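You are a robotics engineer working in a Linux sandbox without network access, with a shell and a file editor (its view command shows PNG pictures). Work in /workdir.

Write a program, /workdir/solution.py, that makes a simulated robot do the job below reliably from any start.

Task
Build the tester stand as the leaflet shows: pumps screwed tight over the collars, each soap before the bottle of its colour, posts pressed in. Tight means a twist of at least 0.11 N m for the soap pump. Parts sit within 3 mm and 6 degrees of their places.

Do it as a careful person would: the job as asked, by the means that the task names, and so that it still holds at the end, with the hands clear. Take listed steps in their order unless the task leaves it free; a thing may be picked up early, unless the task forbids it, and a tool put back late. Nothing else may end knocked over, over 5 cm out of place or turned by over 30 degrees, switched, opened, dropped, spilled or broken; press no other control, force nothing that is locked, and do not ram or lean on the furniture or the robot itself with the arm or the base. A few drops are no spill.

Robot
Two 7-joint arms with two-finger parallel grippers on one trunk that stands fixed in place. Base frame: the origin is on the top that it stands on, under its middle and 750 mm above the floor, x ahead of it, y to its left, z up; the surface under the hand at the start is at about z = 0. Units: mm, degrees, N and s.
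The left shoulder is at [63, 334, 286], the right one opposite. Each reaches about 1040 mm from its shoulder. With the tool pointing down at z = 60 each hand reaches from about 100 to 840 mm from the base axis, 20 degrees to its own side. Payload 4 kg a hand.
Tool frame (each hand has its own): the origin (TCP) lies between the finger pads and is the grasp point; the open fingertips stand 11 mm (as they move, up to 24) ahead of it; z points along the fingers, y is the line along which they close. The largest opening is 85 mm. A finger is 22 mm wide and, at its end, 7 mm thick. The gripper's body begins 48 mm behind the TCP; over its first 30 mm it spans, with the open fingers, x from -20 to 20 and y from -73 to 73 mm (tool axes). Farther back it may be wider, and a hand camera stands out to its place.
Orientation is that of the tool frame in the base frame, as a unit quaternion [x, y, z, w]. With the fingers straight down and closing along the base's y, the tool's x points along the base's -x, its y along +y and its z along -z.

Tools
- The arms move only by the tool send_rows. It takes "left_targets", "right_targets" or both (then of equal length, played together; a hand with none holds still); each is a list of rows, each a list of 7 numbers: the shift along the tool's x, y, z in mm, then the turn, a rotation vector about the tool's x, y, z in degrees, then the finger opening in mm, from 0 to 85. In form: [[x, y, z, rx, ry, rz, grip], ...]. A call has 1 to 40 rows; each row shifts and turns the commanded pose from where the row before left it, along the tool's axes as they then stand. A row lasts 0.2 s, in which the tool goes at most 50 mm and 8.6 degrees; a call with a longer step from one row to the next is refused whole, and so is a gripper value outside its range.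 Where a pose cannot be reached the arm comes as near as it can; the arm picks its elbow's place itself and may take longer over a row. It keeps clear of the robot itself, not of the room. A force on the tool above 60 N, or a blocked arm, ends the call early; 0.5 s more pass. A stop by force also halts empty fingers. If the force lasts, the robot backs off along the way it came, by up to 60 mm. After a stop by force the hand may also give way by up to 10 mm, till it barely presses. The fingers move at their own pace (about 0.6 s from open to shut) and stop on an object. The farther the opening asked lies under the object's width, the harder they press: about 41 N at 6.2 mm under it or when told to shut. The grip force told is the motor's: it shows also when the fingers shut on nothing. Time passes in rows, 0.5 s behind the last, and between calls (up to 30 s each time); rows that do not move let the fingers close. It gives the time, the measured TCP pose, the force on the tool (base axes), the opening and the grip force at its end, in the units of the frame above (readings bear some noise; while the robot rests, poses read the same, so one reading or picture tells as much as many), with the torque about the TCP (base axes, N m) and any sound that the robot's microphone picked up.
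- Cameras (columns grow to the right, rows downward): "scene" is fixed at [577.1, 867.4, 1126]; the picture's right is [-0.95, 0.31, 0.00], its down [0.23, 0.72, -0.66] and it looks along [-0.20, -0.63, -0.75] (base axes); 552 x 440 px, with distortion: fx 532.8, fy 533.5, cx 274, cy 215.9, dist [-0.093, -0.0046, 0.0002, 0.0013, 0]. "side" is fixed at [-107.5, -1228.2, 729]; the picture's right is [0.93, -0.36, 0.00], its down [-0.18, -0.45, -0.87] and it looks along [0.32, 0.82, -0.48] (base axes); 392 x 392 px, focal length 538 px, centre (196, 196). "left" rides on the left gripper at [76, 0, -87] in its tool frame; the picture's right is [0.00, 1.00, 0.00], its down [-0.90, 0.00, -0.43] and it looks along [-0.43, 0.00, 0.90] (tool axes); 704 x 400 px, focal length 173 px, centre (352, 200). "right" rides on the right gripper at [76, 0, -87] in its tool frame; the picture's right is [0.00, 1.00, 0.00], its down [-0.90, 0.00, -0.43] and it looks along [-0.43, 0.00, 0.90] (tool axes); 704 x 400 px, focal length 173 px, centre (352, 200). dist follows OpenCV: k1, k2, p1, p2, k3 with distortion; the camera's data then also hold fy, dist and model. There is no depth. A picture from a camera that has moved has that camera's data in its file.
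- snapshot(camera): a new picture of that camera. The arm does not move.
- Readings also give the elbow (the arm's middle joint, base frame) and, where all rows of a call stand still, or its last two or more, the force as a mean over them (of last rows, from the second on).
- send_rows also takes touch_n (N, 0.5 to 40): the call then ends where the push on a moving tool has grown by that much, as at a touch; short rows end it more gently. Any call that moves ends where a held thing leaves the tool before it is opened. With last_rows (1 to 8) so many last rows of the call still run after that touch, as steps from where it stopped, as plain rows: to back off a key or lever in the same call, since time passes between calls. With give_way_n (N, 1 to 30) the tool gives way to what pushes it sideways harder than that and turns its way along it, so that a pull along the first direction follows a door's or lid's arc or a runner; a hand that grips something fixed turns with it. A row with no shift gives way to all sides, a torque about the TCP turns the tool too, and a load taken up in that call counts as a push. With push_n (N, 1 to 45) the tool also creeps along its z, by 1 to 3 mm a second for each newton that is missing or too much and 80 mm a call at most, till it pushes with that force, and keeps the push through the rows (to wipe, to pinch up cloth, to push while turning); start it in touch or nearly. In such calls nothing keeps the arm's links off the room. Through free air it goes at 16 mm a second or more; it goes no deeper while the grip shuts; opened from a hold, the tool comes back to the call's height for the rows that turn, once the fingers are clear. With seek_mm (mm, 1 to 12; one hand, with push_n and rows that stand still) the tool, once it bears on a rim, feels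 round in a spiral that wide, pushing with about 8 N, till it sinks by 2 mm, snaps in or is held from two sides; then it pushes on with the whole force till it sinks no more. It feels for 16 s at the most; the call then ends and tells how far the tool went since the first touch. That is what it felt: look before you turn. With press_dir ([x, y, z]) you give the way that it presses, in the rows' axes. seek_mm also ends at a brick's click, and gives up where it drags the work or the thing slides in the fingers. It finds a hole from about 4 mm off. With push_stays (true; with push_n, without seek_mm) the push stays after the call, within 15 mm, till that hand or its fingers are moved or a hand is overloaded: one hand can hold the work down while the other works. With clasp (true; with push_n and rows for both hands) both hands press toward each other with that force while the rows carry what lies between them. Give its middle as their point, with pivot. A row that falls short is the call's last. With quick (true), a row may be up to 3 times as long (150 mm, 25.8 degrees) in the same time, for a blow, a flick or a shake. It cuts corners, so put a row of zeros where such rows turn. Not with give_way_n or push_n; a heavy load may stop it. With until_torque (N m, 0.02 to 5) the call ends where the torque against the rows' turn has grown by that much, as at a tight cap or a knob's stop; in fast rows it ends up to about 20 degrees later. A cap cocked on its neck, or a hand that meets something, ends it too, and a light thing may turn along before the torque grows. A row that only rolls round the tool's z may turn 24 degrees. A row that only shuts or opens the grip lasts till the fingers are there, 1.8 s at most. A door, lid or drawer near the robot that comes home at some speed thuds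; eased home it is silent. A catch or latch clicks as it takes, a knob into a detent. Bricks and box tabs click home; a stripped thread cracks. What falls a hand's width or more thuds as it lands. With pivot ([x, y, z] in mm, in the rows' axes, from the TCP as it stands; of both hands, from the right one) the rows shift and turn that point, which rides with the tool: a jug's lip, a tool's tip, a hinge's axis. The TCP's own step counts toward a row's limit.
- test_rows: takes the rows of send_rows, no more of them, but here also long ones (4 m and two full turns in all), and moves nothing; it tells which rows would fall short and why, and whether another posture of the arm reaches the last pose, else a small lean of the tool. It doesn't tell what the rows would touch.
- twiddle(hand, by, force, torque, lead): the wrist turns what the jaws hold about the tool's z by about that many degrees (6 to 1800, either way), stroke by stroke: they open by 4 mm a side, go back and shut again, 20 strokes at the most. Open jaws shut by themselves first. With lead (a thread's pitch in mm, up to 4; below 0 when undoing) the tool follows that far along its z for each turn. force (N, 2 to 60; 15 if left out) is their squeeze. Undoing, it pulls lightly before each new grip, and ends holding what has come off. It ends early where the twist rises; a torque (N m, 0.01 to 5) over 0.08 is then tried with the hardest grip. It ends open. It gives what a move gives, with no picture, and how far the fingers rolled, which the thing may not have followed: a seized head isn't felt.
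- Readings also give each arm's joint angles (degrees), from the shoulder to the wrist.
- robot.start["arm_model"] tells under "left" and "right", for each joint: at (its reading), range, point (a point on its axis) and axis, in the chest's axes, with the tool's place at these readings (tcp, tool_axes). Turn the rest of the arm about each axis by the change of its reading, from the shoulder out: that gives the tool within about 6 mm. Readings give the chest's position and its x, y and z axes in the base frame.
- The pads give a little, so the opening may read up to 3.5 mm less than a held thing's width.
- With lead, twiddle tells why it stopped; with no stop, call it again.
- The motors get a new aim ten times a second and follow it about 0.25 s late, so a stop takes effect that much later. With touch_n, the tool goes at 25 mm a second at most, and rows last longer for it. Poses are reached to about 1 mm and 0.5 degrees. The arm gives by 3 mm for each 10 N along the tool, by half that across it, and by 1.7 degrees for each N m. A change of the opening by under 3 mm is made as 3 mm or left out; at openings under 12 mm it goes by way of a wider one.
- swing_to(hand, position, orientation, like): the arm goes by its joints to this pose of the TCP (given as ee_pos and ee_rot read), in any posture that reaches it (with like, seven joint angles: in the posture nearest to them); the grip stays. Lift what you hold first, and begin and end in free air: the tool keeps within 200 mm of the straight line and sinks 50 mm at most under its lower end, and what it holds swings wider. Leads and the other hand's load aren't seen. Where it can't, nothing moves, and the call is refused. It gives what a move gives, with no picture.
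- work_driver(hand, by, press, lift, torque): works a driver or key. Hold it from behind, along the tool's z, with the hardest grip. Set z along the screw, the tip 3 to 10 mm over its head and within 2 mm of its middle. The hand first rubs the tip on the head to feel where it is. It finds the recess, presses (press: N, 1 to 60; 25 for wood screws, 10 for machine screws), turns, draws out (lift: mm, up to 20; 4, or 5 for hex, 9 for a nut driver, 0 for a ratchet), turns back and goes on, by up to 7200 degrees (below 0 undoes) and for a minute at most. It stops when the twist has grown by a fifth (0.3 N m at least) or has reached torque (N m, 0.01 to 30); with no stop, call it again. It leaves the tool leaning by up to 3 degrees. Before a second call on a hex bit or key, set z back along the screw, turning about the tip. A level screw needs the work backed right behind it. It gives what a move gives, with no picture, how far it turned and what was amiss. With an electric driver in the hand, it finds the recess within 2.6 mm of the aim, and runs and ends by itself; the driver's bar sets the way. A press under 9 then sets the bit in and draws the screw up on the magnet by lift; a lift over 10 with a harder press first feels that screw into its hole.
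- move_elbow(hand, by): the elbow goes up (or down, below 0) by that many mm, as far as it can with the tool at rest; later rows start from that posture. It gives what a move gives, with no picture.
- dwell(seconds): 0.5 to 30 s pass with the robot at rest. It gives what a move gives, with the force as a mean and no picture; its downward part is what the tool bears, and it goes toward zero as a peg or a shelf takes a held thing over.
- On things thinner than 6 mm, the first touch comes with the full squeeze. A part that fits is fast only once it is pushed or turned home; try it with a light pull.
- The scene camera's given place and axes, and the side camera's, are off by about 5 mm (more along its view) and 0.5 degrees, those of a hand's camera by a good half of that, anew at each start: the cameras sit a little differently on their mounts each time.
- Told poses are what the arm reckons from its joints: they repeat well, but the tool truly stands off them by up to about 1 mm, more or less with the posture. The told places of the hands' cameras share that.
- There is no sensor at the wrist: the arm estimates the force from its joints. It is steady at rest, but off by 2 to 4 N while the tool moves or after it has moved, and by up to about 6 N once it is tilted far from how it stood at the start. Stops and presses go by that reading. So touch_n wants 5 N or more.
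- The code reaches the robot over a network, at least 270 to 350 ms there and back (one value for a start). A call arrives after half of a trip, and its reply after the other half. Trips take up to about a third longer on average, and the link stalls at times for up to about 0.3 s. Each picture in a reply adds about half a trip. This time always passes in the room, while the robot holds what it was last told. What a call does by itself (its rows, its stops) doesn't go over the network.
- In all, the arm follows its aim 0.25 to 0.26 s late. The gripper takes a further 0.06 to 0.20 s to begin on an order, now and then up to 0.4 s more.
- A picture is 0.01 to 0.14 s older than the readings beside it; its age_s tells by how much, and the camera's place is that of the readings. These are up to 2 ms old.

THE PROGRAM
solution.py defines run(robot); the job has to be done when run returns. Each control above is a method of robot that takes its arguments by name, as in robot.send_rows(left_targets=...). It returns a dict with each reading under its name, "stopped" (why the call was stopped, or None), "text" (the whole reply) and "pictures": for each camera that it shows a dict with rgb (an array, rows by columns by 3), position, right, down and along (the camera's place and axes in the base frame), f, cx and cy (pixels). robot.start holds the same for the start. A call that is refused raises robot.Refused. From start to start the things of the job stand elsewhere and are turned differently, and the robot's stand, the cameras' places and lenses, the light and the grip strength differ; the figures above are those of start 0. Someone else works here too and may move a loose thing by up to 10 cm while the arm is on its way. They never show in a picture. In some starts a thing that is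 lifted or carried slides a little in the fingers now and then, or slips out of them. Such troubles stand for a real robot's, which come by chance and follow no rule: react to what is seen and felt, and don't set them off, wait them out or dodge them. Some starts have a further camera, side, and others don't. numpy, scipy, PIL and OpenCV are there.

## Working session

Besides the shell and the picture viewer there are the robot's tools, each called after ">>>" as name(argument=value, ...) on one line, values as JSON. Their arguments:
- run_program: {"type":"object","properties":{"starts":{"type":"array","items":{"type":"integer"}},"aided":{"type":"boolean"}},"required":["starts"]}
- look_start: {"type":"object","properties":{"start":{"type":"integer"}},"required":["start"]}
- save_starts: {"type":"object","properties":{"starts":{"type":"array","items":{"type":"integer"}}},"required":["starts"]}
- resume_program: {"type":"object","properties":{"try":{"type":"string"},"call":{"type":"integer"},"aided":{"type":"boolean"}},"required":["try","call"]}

Start 0 reads:
time_s: 0.0
left_ee_pos: [458.9, -19.6, 369.4]
left_ee_rot: [0.001, 1.0, 0.0, 0.0]
left_wrist_force: [0.0, 0.0, 0.0]
left_wrist_torque: [0.0, 0.0, 0.0]
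left_width: 85.2
left_grip_force: 0.0
left_joint angles: [35.2, 31.9, -12.6, 52.5, 6.6, 96.2, 134.8]
left_elbow: [244.0, 206.9, 644.0]
right_ee_pos: [412.0, -472.8, 286.6]
right_ee_rot: [0.001, 1.0, 0.0, 0.001]
right_wrist_force: [0.0, 0.0, 0.0]
right_wrist_torque: [0.0, 0.0, 0.0]
right_width: 85.2
right_grip_force: 0.1
right_joint angles: [22.1, 15.4, 56.9, 99.1, -13.5, 72.8, -142.1]
right_elbow: [171.2, -294.0, 689.9]
chest position: [-0.1, -0.1, 285.5]
chest axes: [[1.0, -0.0002, 0.0], [0.0002, 1.0, 0.0], [0.0, 0.0, 1.0]]
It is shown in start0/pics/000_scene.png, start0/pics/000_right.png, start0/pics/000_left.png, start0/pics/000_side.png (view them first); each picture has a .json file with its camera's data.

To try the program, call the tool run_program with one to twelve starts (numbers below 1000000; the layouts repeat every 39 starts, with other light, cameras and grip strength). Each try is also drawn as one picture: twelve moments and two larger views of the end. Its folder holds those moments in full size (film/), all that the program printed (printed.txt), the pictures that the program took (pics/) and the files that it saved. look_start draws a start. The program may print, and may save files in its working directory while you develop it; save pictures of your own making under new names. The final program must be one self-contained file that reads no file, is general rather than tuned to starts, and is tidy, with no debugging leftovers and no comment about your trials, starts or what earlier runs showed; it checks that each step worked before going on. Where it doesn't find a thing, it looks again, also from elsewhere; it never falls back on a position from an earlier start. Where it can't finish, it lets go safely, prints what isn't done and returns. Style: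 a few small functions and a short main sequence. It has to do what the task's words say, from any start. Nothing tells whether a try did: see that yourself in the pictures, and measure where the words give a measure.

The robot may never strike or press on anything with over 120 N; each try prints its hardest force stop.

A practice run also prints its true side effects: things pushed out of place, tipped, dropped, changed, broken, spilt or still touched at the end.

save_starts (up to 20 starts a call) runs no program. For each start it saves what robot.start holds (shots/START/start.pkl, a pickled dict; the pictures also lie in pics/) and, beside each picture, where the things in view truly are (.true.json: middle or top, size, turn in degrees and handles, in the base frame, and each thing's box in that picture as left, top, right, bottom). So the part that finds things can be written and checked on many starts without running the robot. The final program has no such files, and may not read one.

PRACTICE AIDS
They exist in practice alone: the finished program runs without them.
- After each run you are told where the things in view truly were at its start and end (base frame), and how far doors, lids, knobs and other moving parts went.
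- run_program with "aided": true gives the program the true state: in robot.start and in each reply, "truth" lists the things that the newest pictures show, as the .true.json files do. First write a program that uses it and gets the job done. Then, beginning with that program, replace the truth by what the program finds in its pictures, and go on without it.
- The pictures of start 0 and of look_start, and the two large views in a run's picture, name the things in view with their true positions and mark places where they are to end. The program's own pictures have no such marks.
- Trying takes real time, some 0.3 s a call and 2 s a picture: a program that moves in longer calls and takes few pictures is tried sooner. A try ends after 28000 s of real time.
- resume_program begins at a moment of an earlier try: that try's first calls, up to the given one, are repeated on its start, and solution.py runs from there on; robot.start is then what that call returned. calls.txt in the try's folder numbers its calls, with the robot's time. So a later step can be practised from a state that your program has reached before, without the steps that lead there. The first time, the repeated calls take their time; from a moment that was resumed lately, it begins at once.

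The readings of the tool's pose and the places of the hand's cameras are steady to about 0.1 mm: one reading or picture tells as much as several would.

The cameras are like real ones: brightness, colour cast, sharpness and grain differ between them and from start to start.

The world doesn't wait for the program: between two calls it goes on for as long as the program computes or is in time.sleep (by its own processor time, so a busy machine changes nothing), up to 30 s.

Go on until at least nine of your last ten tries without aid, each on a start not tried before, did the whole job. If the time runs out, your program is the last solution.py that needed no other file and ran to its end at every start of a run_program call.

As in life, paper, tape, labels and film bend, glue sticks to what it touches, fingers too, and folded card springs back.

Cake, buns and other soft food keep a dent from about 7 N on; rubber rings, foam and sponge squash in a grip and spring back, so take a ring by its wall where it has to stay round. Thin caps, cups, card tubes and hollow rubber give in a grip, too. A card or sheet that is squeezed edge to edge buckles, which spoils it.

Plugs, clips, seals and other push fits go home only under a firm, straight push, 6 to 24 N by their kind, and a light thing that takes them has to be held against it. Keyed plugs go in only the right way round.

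```bash
cd /workdir; ls -laR . | head -50; cat start0/pics/*.json; nproc; free -g; python3 -c "import cv2, scipy, numpy; print(cv2.__version__, scipy.__version__, numpy.__version__)"
```

```text
.:
total 16
drwxr-xr-x  4 agent agent 4096 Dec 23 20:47 .
drwxr-xr-x 22 root  root  4096 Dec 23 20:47 ..
drwxr-xr-x  2 agent agent 4096 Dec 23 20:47 pics
drwxr-xr-x  3 agent agent 4096 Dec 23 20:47 start0

./pics:
total 8
drwxr-xr-x 2 agent agent 4096 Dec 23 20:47 .
drwxr-xr-x 4 agent agent 4096 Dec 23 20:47 ..

./start0:
total 12
drwxr-xr-x 3 agent agent 4096 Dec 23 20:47 .
drwxr-xr-x 4 agent agent 4096 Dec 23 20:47 ..
drwxr-xr-x 2 agent agent 4096 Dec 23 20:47 pics

./start0/pics:
total 1432
drwxr-xr-x 2 agent agent   4096 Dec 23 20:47 .
drwxr-xr-x 3 agent agent   4096 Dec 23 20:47 ..
-rw-r--r-- 1 agent agent    193 Jan  1  1970 000_left.json
-rw-r--r-- 1 agent agent 382636 Jan  1  1970 000_left.png
-rw-r--r-- 1 agent agent    195 Jan  1  1970 000_right.json
-rw-r--r-- 1 agent agent 456213 Jan  1  1970 000_right.png
-rw-r--r-- 1 agent agent    274 Jan  1  1970 000_scene.json
-rw-r--r-- 1 agent agent 361196 Jan  1  1970 000_scene.png
-rw-r--r-- 1 agent agent    197 Jan  1  1970 000_side.json
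-rw-r--r-- 1 agent agent 231111 Jan  1  1970 000_side.png
{"position": [383.2, -19.5, 455.9], "right": [0.0005, 1.0, -0.0008], "down": [0.9034, -0.0002, 0.4288], "along": [0.4288, -0.001, -0.9034], "f": 173.0, "cx": 352.0, "cy": 200.0, "age_s": 0.044}{"position": [335.1, -473.1, 373.5], "right": [0.0004, 1.0, -0.0001], "down": [0.9029, -0.0003, 0.4298], "along": [0.4298, -0.0002, -0.9029], "f": 173.0, "cx": 352.0, "cy": 200.0, "age_s": 0.047}{"position": [577.1, 867.4, 1126.0], "right": [-0.9521, 0.3058, 0.0], "down": [0.2301, 0.7163, -0.6587], "along": [-0.2015, -0.6272, -0.7524], "f": 532.8, "cx": 274.0, "cy": 215.9, "fy": 533.5, "dist": [-0.093, -0.0046, 0.0002, 0.0013, 0], "model": "radial", "age_s": 0.046}{"position": [-107.5, -1228.2, 729.0], "right": [0.9322, -0.362, 0.0], "down": [-0.1753, -0.4515, -0.8749], "along": [0.3167, 0.8156, -0.4843], "f": 538.5, "cx": 196.0, "cy": 196.0, "age_s": 0.026}2
               total        used        free      shared  buff/cache   available
Mem:               3           0           3           0           0           3
Swap:              0           0           0
4.12.0 1.16.1 2.3.5
```

View /workdir/start0/pics/000_scene.png

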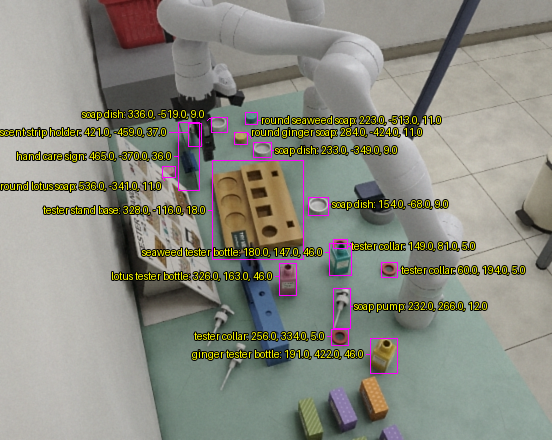

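View /workdir/start0/pics/000_right.png

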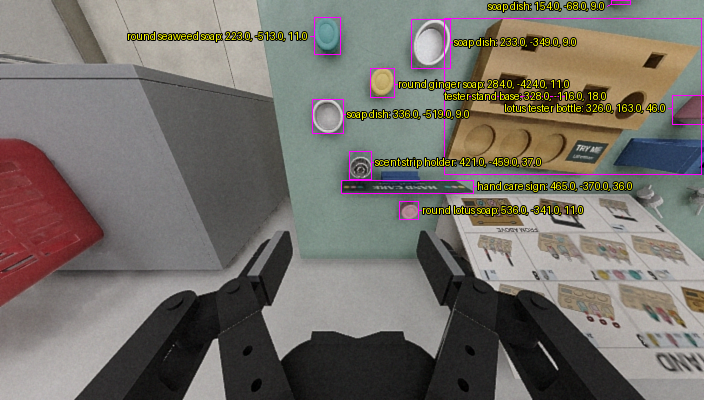

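View /workdir/start0/pics/000_left.png

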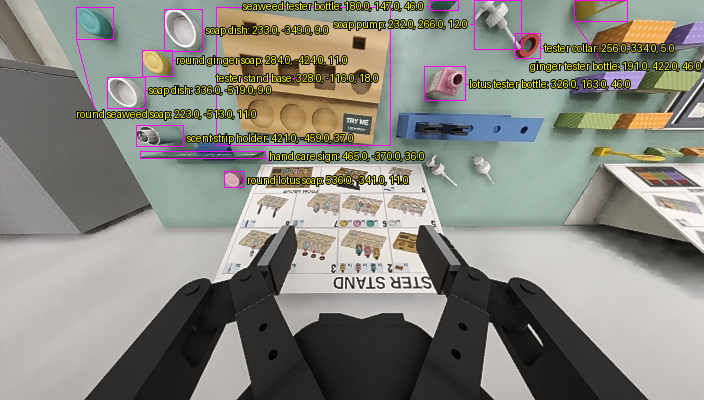

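View /workdir/start0/pics/000_side.png

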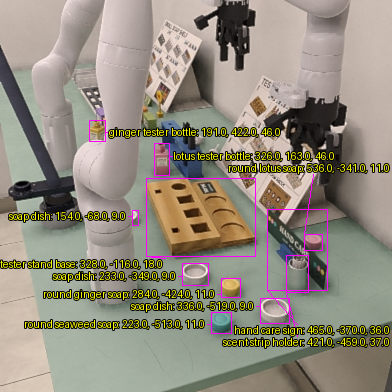

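>>> save_starts(starts=[0,1,2,3,4,5,6,7,8,9,10,11,12,13,14,15,16,17,18,19])

```text
shots/0: start.pkl, pics/000_scene.true.json, pics/000_right.true.json, pics/000_left.true.json, pics/000_side.true.json
shots/1: start.pkl, pics/000_scene.true.json, pics/000_right.true.json, pics/000_left.true.json, pics/000_side.true.json
shots/2: start.pkl, pics/000_scene.true.json, pics/000_right.true.json, pics/000_left.true.json, pics/000_side.true.json
shots/3: start.pkl, pics/000_scene.true.json, pics/000_right.true.json, pics/000_left.true.json, pics/000_side.true.json
shots/4: start.pkl, pics/000_scene.true.json, pics/000_right.true.json, pics/000_left.true.json, pics/000_side.true.json
shots/5: start.pkl, pics/000_scene.true.json, pics/000_right.true.json, pics/000_left.true.json, pics/000_side.true.json
shots/6: start.pkl, pics/000_scene.true.json, pics/000_right.true.json, pics/000_left.true.json, pics/000_side.true.json
shots/7: start.pkl, pics/000_scene.true.json, pics/000_right.true.json, pics/000_left.true.json, pics/000_side.true.json
shots/8: start.pkl, pics/000_scene.true.json, pics/000_right.true.json, pics/000_left.true.json, pics/000_side.true.json
shots/9: start.pkl, pics/000_scene.true.json, pics/000_right.true.json, pics/000_left.true.json, pics/000_side.true.json
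shots/10: start.pkl, pics/000_scene.true.json, pics/000_right.true.json, pics/000_left.true.json, pics/000_side.true.json
shots/11: start.pkl, pics/000_scene.true.json, pics/000_right.true.json, pics/000_left.true.json, pics/000_side.true.json
shots/12: start.pkl, pics/000_scene.true.json, pics/000_right.true.json, pics/000_left.true.json, pics/000_side.true.json
shots/13: start.pkl, pics/000_scene.true.json, pics/000_right.true.json, pics/000_left.true.json, pics/000_side.true.json
shots/14: start.pkl, pics/000_scene.true.json, pics/000_right.true.json, pics/000_left.true.json, pics/000_side.true.json
shots/15: start.pkl, pics/000_scene.true.json, pics/000_right.true.json, pics/000_left.true.json, pics/000_side.true.json
shots/16: start.pkl, pics/000_scene.true.json, pics/000_right.true.json, pics/000_left.true.json, pics/000_side.true.json
shots/17: start.pkl, pics/000_scene.true.json, pics/000_right.true.json, pics/000_left.true.json, pics/000_side.true.json
shots/18: start.pkl, pics/000_scene.true.json, pics/000_right.true.json, pics/000_left.true.json, pics/000_side.true.json
shots/19: start.pkl, pics/000_scene.true.json, pics/000_right.true.json, pics/000_left.true.json, pics/000_side.true.json
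```

>>> save_starts(starts=[20,21,22,23,24,25,26,27,28,29,30,31,32,33,34,35,36,37,38])

```text
shots/20: start.pkl, pics/000_scene.true.json, pics/000_right.true.json, pics/000_left.true.json, pics/000_side.true.json
shots/21: start.pkl, pics/000_scene.true.json, pics/000_right.true.json, pics/000_left.true.json, pics/000_side.true.json
shots/22: start.pkl, pics/000_scene.true.json, pics/000_right.true.json, pics/000_left.true.json, pics/000_side.true.json
shots/23: start.pkl, pics/000_scene.true.json, pics/000_right.true.json, pics/000_left.true.json, pics/000_side.true.json
shots/24: start.pkl, pics/000_scene.true.json, pics/000_right.true.json, pics/000_left.true.json, pics/000_side.true.json
shots/25: start.pkl, pics/000_scene.true.json, pics/000_right.true.json, pics/000_left.true.json, pics/000_side.true.json
shots/26: start.pkl, pics/000_scene.true.json, pics/000_right.true.json, pics/000_left.true.json, pics/000_side.true.json
shots/27: start.pkl, pics/000_scene.true.json, pics/000_right.true.json, pics/000_left.true.json, pics/000_side.true.json
shots/28: start.pkl, pics/000_scene.true.json, pics/000_right.true.json, pics/000_left.true.json, pics/000_side.true.json
shots/29: start.pkl, pics/000_scene.true.json, pics/000_right.true.json, pics/000_left.true.json, pics/000_side.true.json
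shots/30: start.pkl, pics/000_scene.true.json, pics/000_right.true.json, pics/000_left.true.json, pics/000_side.true.json
shots/31: start.pkl, pics/000_scene.true.json, pics/000_right.true.json, pics/000_left.true.json, pics/000_side.true.json
shots/32: start.pkl, pics/000_scene.true.json, pics/000_right.true.json, pics/000_left.true.json, pics/000_side.true.json
shots/33: start.pkl, pics/000_scene.true.json, pics/000_right.true.json, pics/000_left.true.json, pics/000_side.true.json
shots/34: start.pkl, pics/000_scene.true.json, pics/000_right.true.json, pics/000_left.true.json, pics/000_side.true.json
shots/35: start.pkl, pics/000_scene.true.json, pics/000_right.true.json, pics/000_left.true.json, pics/000_side.true.json
shots/36: start.pkl, pics/000_scene.true.json, pics/000_right.true.json, pics/000_left.true.json, pics/000_side.true.json
shots/37: start.pkl, pics/000_scene.true.json, pics/000_right.true.json, pics/000_left.true.json, pics/000_side.true.json
shots/38: start.pkl, pics/000_scene.true.json, pics/000_right.true.json, pics/000_left.true.json, pics/000_side.true.json
```

```bash
cd /workdir; ls shots/0 shots/0/pics; for c in scene left right side; do echo $c; cat shots/0/pics/000_$c.true.json; echo; done; python3 -c "
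import pickle
d=pickle.load(open('shots/0/start.pkl','rb'))
for k,v in d.items():
    if k!='pictures': print(k,':',v)
print({k:list(v.keys()) for k,v in d['pictures'].items()})
"
```

```text
shots/0:
pics
start.pkl

shots/0/pics:
000_left.json
000_left.png
000_left.true.json
000_right.json
000_right.png
000_right.true.json
000_scene.json
000_scene.png
000_scene.true.json
000_side.json
000_side.png
000_side.true.json
scene
{"time_s": 0.0, "things": [{"name": "tester stand base", "centre": [328.0, -116.0, 18.0], "size": [310.0, 204.0, 36.0], "yaw": 84.0, "tilt": 0, "foot_top_z": [0.0, 36.0], "box": [212, 160, 303, 259]}, {"name": "ginger tester bottle", "centre": [191.0, 422.0, 46.0], "size": [40.0, 40.0, 92.0], "yaw": 128.0, "tilt": 0, "foot_top_z": [0.0, 92.0], "box": [370, 338, 397, 373]}, {"name": "tester collar", "centre": [256.0, 334.0, 5.0], "size": [38.0, 38.0, 10.0], "yaw": -77.0, "tilt": 0, "foot_top_z": [0.0, 10.0], "box": [331, 329, 348, 345]}, {"name": "soap dish", "centre": [154.0, -68.0, 9.0], "size": [56.0, 56.0, 18.0], "yaw": -102.0, "tilt": 0, "foot_top_z": [0.0, 18.0], "box": [308, 197, 328, 215]}, {"name": "round ginger soap", "centre": [284.0, -424.0, 11.0], "size": [39.0, 39.0, 22.0], "yaw": 176.0, "tilt": 0, "foot_top_z": [0.0, 22.0], "box": [234, 132, 247, 144]}, {"name": "lotus tester bottle", "centre": [326.0, 163.0, 46.0], "size": [40.0, 40.0, 92.0], "yaw": -105.0, "tilt": 0, "foot_top_z": [0.0, 92.0], "box": [279, 263, 296, 295]}, {"name": "tester collar", "centre": [149.0, 81.0, 5.0], "size": [38.0, 38.0, 10.0], "yaw": 65.0, "tilt": 0, "foot_top_z": [0.0, 10.0], "box": [333, 239, 347, 248]}, {"name": "soap dish", "centre": [336.0, -519.0, 9.0], "size": [56.0, 56.0, 18.0], "yaw": -158.0, "tilt": 0, "foot_top_z": [0.0, 18.0], "box": [211, 117,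 227, 132]}, {"name": "round lotus soap", "centre": [536.0, -341.0, 11.0], "size": [39.0, 39.0, 22.0], "yaw": -17.0, "tilt": 0, "foot_top_z": [0.0, 22.0], "box": [162, 166, 175, 177]}, {"name": "seaweed tester bottle", "centre": [180.0, 147.0, 46.0], "size": [40.0, 40.0, 92.0], "yaw": 87.0, "tilt": 0, "foot_top_z": [0.0, 92.0], "box": [329, 243, 351, 275]}, {"name": "tester collar", "centre": [60.0, 194.0, 5.0], "size": [38.0, 38.0, 10.0], "yaw": 10.0, "tilt": 0, "foot_top_z": [0.0, 10.0], "box": [381, 262, 397, 277]}, {"name": "soap dish", "centre": [233.0, -349.0, 9.0], "size": [56.0, 56.0, 18.0], "yaw": -27.0, "tilt": 0, "foot_top_z": [0.0, 18.0], "box": [253, 142, 271, 157]}, {"name": "round seaweed soap", "centre": [223.0, -513.0, 11.0], "size": [39.0, 39.0, 22.0], "yaw": -66.0, "tilt": 0, "foot_top_z": [0.0, 22.0], "box": [245, 112, 257, 124]}, {"name": "scent strip holder", "centre": [421.0, -459.0, 37.0], "size": [40.0, 40.0, 74.0], "yaw": 32.0, "tilt": 0, "foot_top_z": [0.0, 74.0], "box": [188, 123, 201, 146]}, {"name": "hand care sign", "centre": [465.0, -370.0, 36.0], "size": [250.0, 3.0, 62.0], "yaw": -90.0, "tilt": 0, "foot_top_z": [5.0, 67.0], "box": [178, 122, 199, 190]}, {"name": "soap pump", "centre": [232.0, 266.0, 12.0], "size": [29.0, 38.0, 112.0], "yaw": -37.0, "tilt": 90, "foot_top_z": [-10.0, 34.0], "box": [333, 288, 350, 328]}]}
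left
{"time_s": 0.0, "things": [{"name": "tester stand base", "centre": [328.0, -116.0, 18.0], "size": [310.0, 204.0, 36.0], "yaw": 84.0, "tilt": 0, "foot_top_z": [0.0, 36.0], "box": [216, 7, 390, 145]}, {"name": "ginger tester bottle", "centre": [191.0, 422.0, 46.0], "size": [40.0, 40.0, 92.0], "yaw": 128.0, "tilt": 0, "foot_top_z": [0.0, 92.0], "box": [574, 0, 627, 21]}, {"name": "tester collar", "centre": [256.0, 334.0, 5.0], "size": [38.0, 38.0, 10.0], "yaw": -77.0, "tilt": 0, "foot_top_z": [0.0, 10.0], "box": [515, 33, 540, 58]}, {"name": "soap dish", "centre": [154.0, -68.0, 9.0], "size": [56.0, 56.0, 18.0], "yaw": -102.0, "tilt": 0, "foot_top_z": [0.0, 18.0]}, {"name": "round ginger soap", "centre": [284.0, -424.0, 11.0], "size": [39.0, 39.0, 22.0], "yaw": 176.0, "tilt": 0, "foot_top_z": [0.0, 22.0], "box": [142, 50, 172, 76]}, {"name": "lotus tester bottle", "centre": [326.0, 163.0, 46.0], "size": [40.0, 40.0, 92.0], "yaw": -105.0, "tilt": 0, "foot_top_z": [0.0, 92.0], "box": [424, 66, 465, 100]}, {"name": "tester collar", "centre": [149.0, 81.0, 5.0], "size": [38.0, 38.0, 10.0], "yaw": 65.0, "tilt": 0, "foot_top_z": [0.0, 10.0]}, {"name": "soap dish", "centre": [336.0, -519.0, 9.0], "size": [56.0, 56.0, 18.0], "yaw": -158.0, "tilt": 0, "foot_top_z": [0.0, 18.0], "box": [107, 77, 145, 108]}, {"name": "round lotus soap", "centre": [536.0, -341.0, 11.0], "size": [39.0, 39.0, 22.0], "yaw": -17.0, "tilt": 0, "foot_top_z": [0.0, 22.0], "box": [224, 171, 243, 187]}, {"name": "seaweed tester bottle", "centre": [180.0, 147.0, 46.0], "size": [40.0, 40.0, 92.0], "yaw": 87.0, "tilt": 0, "foot_top_z": [0.0, 92.0], "box": [430, 0, 458, 10]}, {"name": "tester collar", "centre": [60.0, 194.0, 5.0], "size": [38.0, 38.0, 10.0], "yaw": 10.0, "tilt": 0, "foot_top_z": [0.0, 10.0]},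 {"name": "soap dish", "centre": [233.0, -349.0, 9.0], "size": [56.0, 56.0, 18.0], "yaw": -27.0, "tilt": 0, "foot_top_z": [0.0, 18.0], "box": [164, 9, 202, 51]}, {"name": "round seaweed soap", "centre": [223.0, -513.0, 11.0], "size": [39.0, 39.0, 22.0], "yaw": -66.0, "tilt": 0, "foot_top_z": [0.0, 22.0], "box": [76, 7, 113, 39]}, {"name": "scent strip holder", "centre": [421.0, -459.0, 37.0], "size": [40.0, 40.0, 74.0], "yaw": 32.0, "tilt": 0, "foot_top_z": [0.0, 74.0], "box": [136, 125, 183, 146]}, {"name": "hand care sign", "centre": [465.0, -370.0, 36.0], "size": [250.0, 3.0, 62.0], "yaw": -90.0, "tilt": 0, "foot_top_z": [5.0, 67.0], "box": [140, 151, 265, 158]}, {"name": "soap pump", "centre": [232.0, 266.0, 12.0], "size": [29.0, 38.0, 112.0], "yaw": -37.0, "tilt": 90, "foot_top_z": [-10.0, 34.0], "box": [474, 0, 521, 49]}]}
right
{"time_s": 0.0, "things": [{"name": "tester stand base", "centre": [328.0, -116.0, 18.0], "size": [310.0, 204.0, 36.0], "yaw": 84.0, "tilt": 0, "foot_top_z": [0.0, 36.0], "box": [444, 18, 701, 174]}, {"name": "ginger tester bottle", "centre": [191.0, 422.0, 46.0], "size": [40.0, 40.0, 92.0], "yaw": 128.0, "tilt": 0, "foot_top_z": [0.0, 92.0]}, {"name": "tester collar", "centre": [256.0, 334.0, 5.0], "size": [38.0, 38.0, 10.0], "yaw": -77.0, "tilt": 0, "foot_top_z": [0.0, 10.0]}, {"name": "soap dish", "centre": [154.0, -68.0, 9.0], "size": [56.0, 56.0, 18.0], "yaw": -102.0, "tilt": 0, "foot_top_z": [0.0, 18.0], "box": [611, 0, 630, 4]}, {"name": "round ginger soap", "centre": [284.0, -424.0, 11.0], "size": [39.0, 39.0, 22.0], "yaw": 176.0, "tilt": 0, "foot_top_z": [0.0, 22.0], "box": [370, 68, 394, 97]}, {"name": "lotus tester bottle", "centre": [326.0, 163.0, 46.0], "size": [40.0, 40.0, 92.0], "yaw": -105.0, "tilt": 0, "foot_top_z": [0.0, 92.0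], "box": [672, 95, 704, 124]}, {"name": "tester collar", "centre": [149.0, 81.0, 5.0], "size": [38.0, 38.0, 10.0], "yaw": 65.0, "tilt": 0, "foot_top_z": [0.0, 10.0]}, {"name": "soap dish", "centre": [336.0, -519.0, 9.0], "size": [56.0, 56.0, 18.0], "yaw": -158.0, "tilt": 0, "foot_top_z": [0.0, 18.0], "box": [312, 99, 343, 133]}, {"name": "round lotus soap", "centre": [536.0, -341.0, 11.0], "size": [39.0, 39.0, 22.0], "yaw": -17.0, "tilt": 0, "foot_top_z": [0.0, 22.0], "box": [399, 201, 418, 219]}, {"name": "seaweed tester bottle", "centre": [180.0, 147.0, 46.0], "size": [40.0, 40.0, 92.0], "yaw": 87.0, "tilt": 0, "foot_top_z": [0.0, 92.0]}, {"name": "tester collar", "centre": [60.0, 194.0, 5.0], "size": [38.0, 38.0, 10.0], "yaw": 10.0, "tilt": 0, "foot_top_z": [0.0, 10.0]}, {"name": "soap dish", "centre": [233.0, -349.0, 9.0], "size": [56.0, 56.0, 18.0], "yaw": -27.0, "tilt": 0, "foot_top_z": [0.0, 18.0], "box": [411, 19, 450, 68]}, {"name": "round seaweed soap", "centre": [223.0, -513.0, 11.0], "size": [39.0, 39.0, 22.0], "yaw": -66.0, "tilt": 0, "foot_top_z": [0.0, 22.0], "box": [314, 17, 340, 54]}, {"name": "scent strip holder", "centre": [421.0, -459.0, 37.0], "size": [40.0, 40.0, 74.0], "yaw": 32.0, "tilt": 0, "foot_top_z": [0.0, 74.0], "box": [349, 151, 371, 179]}, {"name": "hand care sign", "centre": [465.0, -370.0, 36.0], "size": [250.0, 3.0, 62.0], "yaw": -90.0, "tilt": 0, "foot_top_z": [5.0, 67.0], "box": [341, 180, 473, 193]}, {"name": "soap pump", "centre": [232.0, 266.0, 12.0], "size": [29.0, 38.0, 112.0], "yaw": -37.0, "tilt": 90, "foot_top_z": [-10.0, 34.0]}]}
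side
{"time_s": 0.0, "things": [{"name": "tester stand base", "centre": [328.0, -116.0, 18.0], "size": [310.0, 204.0, 36.0], "yaw": 84.0, "tilt": 0, "foot_top_z": [0.0, 36.0], "box": [146, 178, 255, 256]}, {"name": "ginger tester bottle", "centre": [191.0, 422.0, 46.0], "size": [40.0, 40.0, 92.0], "yaw": 128.0, "tilt": 0, "foot_top_z": [0.0, 92.0], "box": [89, 120, 105, 141]}, {"name": "tester collar", "centre": [256.0, 334.0, 5.0], "size": [38.0, 38.0, 10.0], "yaw": -77.0, "tilt": 0, "foot_top_z": [0.0, 10.0]}, {"name": "soap dish", "centre": [154.0, -68.0, 9.0], "size": [56.0, 56.0, 18.0], "yaw": -102.0, "tilt": 0, "foot_top_z": [0.0, 18.0], "box": [132, 210, 138, 225]}, {"name": "round ginger soap", "centre": [284.0, -424.0, 11.0], "size": [39.0, 39.0, 22.0], "yaw": 176.0, "tilt": 0, "foot_top_z": [0.0, 22.0], "box": [221, 278, 240, 297]}, {"name": "lotus tester bottle", "centre": [326.0, 163.0, 46.0], "size": [40.0, 40.0, 92.0], "yaw": -105.0, "tilt": 0, "foot_top_z": [0.0, 92.0], "box": [154, 143, 169, 175]}, {"name": "tester collar", "centre": [149.0, 81.0, 5.0], "size": [38.0, 38.0, 10.0], "yaw": 65.0, "tilt": 0, "foot_top_z": [0.0, 10.0]}, {"name": "soap dish", "centre": [336.0, -519.0, 9.0], "size": [56.0, 56.0, 18.0], "yaw": -158.0, "tilt": 0, "foot_top_z": [0.0, 18.0], "box": [260, 298, 289, 323]}, {"name": "round lotus soap", "centre": [536.0, -341.0, 11.0], "size": [39.0, 39.0, 22.0], "yaw": -17.0, "tilt": 0, "foot_top_z": [0.0, 22.0], "box": [304, 234, 322, 250]}, {"name": "seaweed tester bottle", "centre": [180.0, 147.0, 46.0], "size": [40.0, 40.0, 92.0], "yaw": 87.0, "tilt": 0, "foot_top_z": [0.0, 92.0]}, {"name": "tester collar", "centre": [60.0, 194.0, 5.0], "size": [38.0, 38.0, 10.0], "yaw": 10.0, "tilt": 0, "foot_top_z": [0.0, 10.0]}, {"name": "soap dish",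 "centre": [233.0, -349.0, 9.0], "size": [56.0, 56.0, 18.0], "yaw": -27.0, "tilt": 0, "foot_top_z": [0.0, 18.0], "box": [182, 263, 208, 285]}, {"name": "round seaweed soap", "centre": [223.0, -513.0, 11.0], "size": [39.0, 39.0, 22.0], "yaw": -66.0, "tilt": 0, "foot_top_z": [0.0, 22.0], "box": [211, 312, 231, 333]}, {"name": "scent strip holder", "centre": [421.0, -459.0, 37.0], "size": [40.0, 40.0, 74.0], "yaw": 32.0, "tilt": 0, "foot_top_z": [0.0, 74.0], "box": [286, 255, 308, 292]}, {"name": "hand care sign", "centre": [465.0, -370.0, 36.0], "size": [250.0, 3.0, 62.0], "yaw": -90.0, "tilt": 0, "foot_top_z": [5.0, 67.0], "box": [267, 209, 327, 290]}, {"name": "soap pump", "centre": [232.0, 266.0, 12.0], "size": [29.0, 38.0, 112.0], "yaw": -37.0, "tilt": 90, "foot_top_z": [-10.0, 34.0]}]}
stopped : None
text : time_s: 0.0
left_ee_pos: [458.9, -19.6, 369.4]
left_ee_rot: [0.001, 1.0, 0.0, 0.0]
left_wrist_force: [0.0, 0.0, 0.0]
left_wrist_torque: [0.0, 0.0, 0.0]
left_width: 85.2
left_grip_force: 0.0
left_joint angles: [35.2, 31.9, -12.6, 52.5, 6.6, 96.2, 134.8]
left_elbow: [244.0, 206.9, 644.0]
right_ee_pos: [412.0, -472.8, 286.6]
right_ee_rot: [0.001, 1.0, 0.0, 0.001]
right_wrist_force: [0.0, 0.0, 0.0]
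right_wrist_torque: [0.0, 0.0, 0.0]
right_width: 85.2
right_grip_force: 0.1
right_joint angles: [22.1, 15.4, 56.9, 99.1, -13.5, 72.8, -142.1]
right_elbow: [171.2, -294.0, 689.9]
chest position: [-0.1, -0.1, 285.5]
chest axes: [[1.0, -0.0002, 0.0], [0.0002, 1.0, 0.0], [0.0, 0.0, 1.0]]
time_s : 0.0
left_ee_pos : [458.9, -19.6, 369.4]
left_ee_rot : [0.001, 1.0, 0.0, 0.0]
left_wrist_force : [0.0, 0.0, 0.0]
left_wrist_torque : [0.0, 0.0, 0.0]
left_width : 85.2
left_grip_force : 0.0
left_joint angles : [35.2, 31.9, -12.6, 52.5, 6.6, 96.2, 134.8]
left_elbow : [244.0, 206.9, 644.0]
right_ee_pos : [412.0, -472.8, 286.6]
right_ee_rot : [0.001, 1.0, 0.0, 0.001]
right_wrist_force : [0.0, 0.0, 0.0]
right_wrist_torque : [0.0, 0.0, 0.0]
right_width : 85.2
right_grip_force : 0.1
right_joint angles : [22.1, 15.4, 56.9, 99.1, -13.5, 72.8, -142.1]
right_elbow : [171.2, -294.0, 689.9]
chest position : [-0.1, -0.1, 285.5]
chest axes : [[1.0, -0.0002, 0.0], [0.0002, 1.0, 0.0], [0.0, 0.0, 1.0]]
arm_model : {'left': {'at': [35.22, 31.86, -12.58, 52.48, 6.64, 96.23, 134.82], 'range': [[-175.0, 175.0], [-126.0, 126.0], [-175.0, 175.0], [2.0, 145.0], [-175.0, 175.0], [-117.0, 117.0], [-175.0, 175.0]], 'point': [[60.0, 330.0, -128.3], [63.1, 334.4, 0.0], [157.5, 275.6, 178.7], [243.7, 207.1, 358.1], [385.1, 55.6, 381.5], [459.1, -19.2, 393.0], [459.0, -19.4, 225.5]], 'axis': [[0.0, 0.0, -1.0], [0.5767, 0.817, 0.0], [0.4313, -0.3044, 0.8493], [0.7139, 0.6907, -0.1149], [0.7002, -0.7056, 0.1086], [0.7099, 0.7044, -0.0001], [0.0, -0.0001, -1.0]], 'slides': [False, False, False, False, False, False, False], 'tcp': [459.0, -19.4, 83.5], 'tool_axes': [[-1.0, 0.0008, 0.0], [0.0008, 1.0, -0.0001], [0.0, -0.0001, -1.0]]}, 'right': {'at': [22.1, 15.36, 56.94, 99.07, -13.5, 72.83, -142.12], 'range': [[-175.0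, 175.0], [-126.0, 126.0], [-175.0, 175.0], [2.0, 145.0], [-175.0, 175.0], [-117.0, 117.0], [-175.0, 175.0]], 'point': [[60.0, -330.0, -128.3], [62.0, -335.0, 0.0], [116.1, -319.9, 202.9], [171.2, -293.8, 404.3], [331.8, -411.0, 341.5], [411.8, -473.0, 310.3], [412.0, -472.8, 142.8]], 'axis': [[0.0, 0.0, 1.0], [-0.3762, 0.9265, 0.0], [-0.2455, -0.0997, -0.9643], [0.5435, 0.8095, -0.222], [-0.754, 0.5871, 0.2947], [0.6146, 0.7888, 0.0011], [-0.001, -0.0005, 1.0]], 'slides': [False, False, False, False, False, False, False], 'tcp': [412.2, -472.7, 0.8], 'tool_axes': [[-1.0, 0.0008, -0.001], [0.0008, 1.0, 0.0005], [0.001, 0.0005, -1.0]]}}
{'scene': ['position', 'right', 'down', 'along', 'f', 'cx', 'cy', 'fy', 'dist', 'model', 'age_s', 'rgb'], 'right': ['position', 'right', 'down', 'along', 'f', 'cx', 'cy', 'age_s', 'rgb'], 'left': ['position', 'right', 'down', 'along', 'f', 'cx', 'cy', 'age_s', 'rgb'], 'side': ['position', 'right', 'down', 'along', 'f', 'cx', 'cy', 'age_s', 'rgb']}
```

```bash
cd /workdir; mkdir -p dev view; cat > dev/mont.py <<'E'
import sys, cv2, numpy as np
def mont(files, out, cols, scale=1.0, crop=None):
    ims=[]
    for f in files:
        im=cv2.imread(f)
        if im is None: continue
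        if crop: im=im[crop[1]:crop[3],crop[0]:crop[2]]
        im=cv2.resize(im,None,fx=scale,fy=scale,interpolation=cv2.INTER_CUBIC if scale>1 else cv2.INTER_AREA)
        cv2.putText(im,'/'.join(f.split('/')[-3:]).replace('/pics',''),(3,12),0,0.45,(0,0,255),1)
        ims.append(im)
    h=max(i.shape[0] for i in ims); w=max(i.shape[1] for i in ims)
    rows=(len(ims)+cols-1)//cols
    M=np.zeros((rows*h,cols*w,3),np.uint8)
    for k,i in enumerate(ims):
        M[k//cols*h:k//cols*h+i.shape[0],k%cols*w:k%cols*w+i.shape[1]]=i
    cv2.imwrite(out,M)
if __name__=='__main__':
    out=sys.argv[1]; cols=int(sys.argv[2]); scale=float(sys.argv[3])
    mont(sys.argv[4:],out,cols,scale)
E
python3 dev/mont.py view/a.png 3 1 shots/{0,1,2,3,4,5,6,7,8}/pics/000_scene.png
python3 dev/mont.py view/b.png 1 2.4 shots/0/pics/000_left.png
```

```text
(no output)
```

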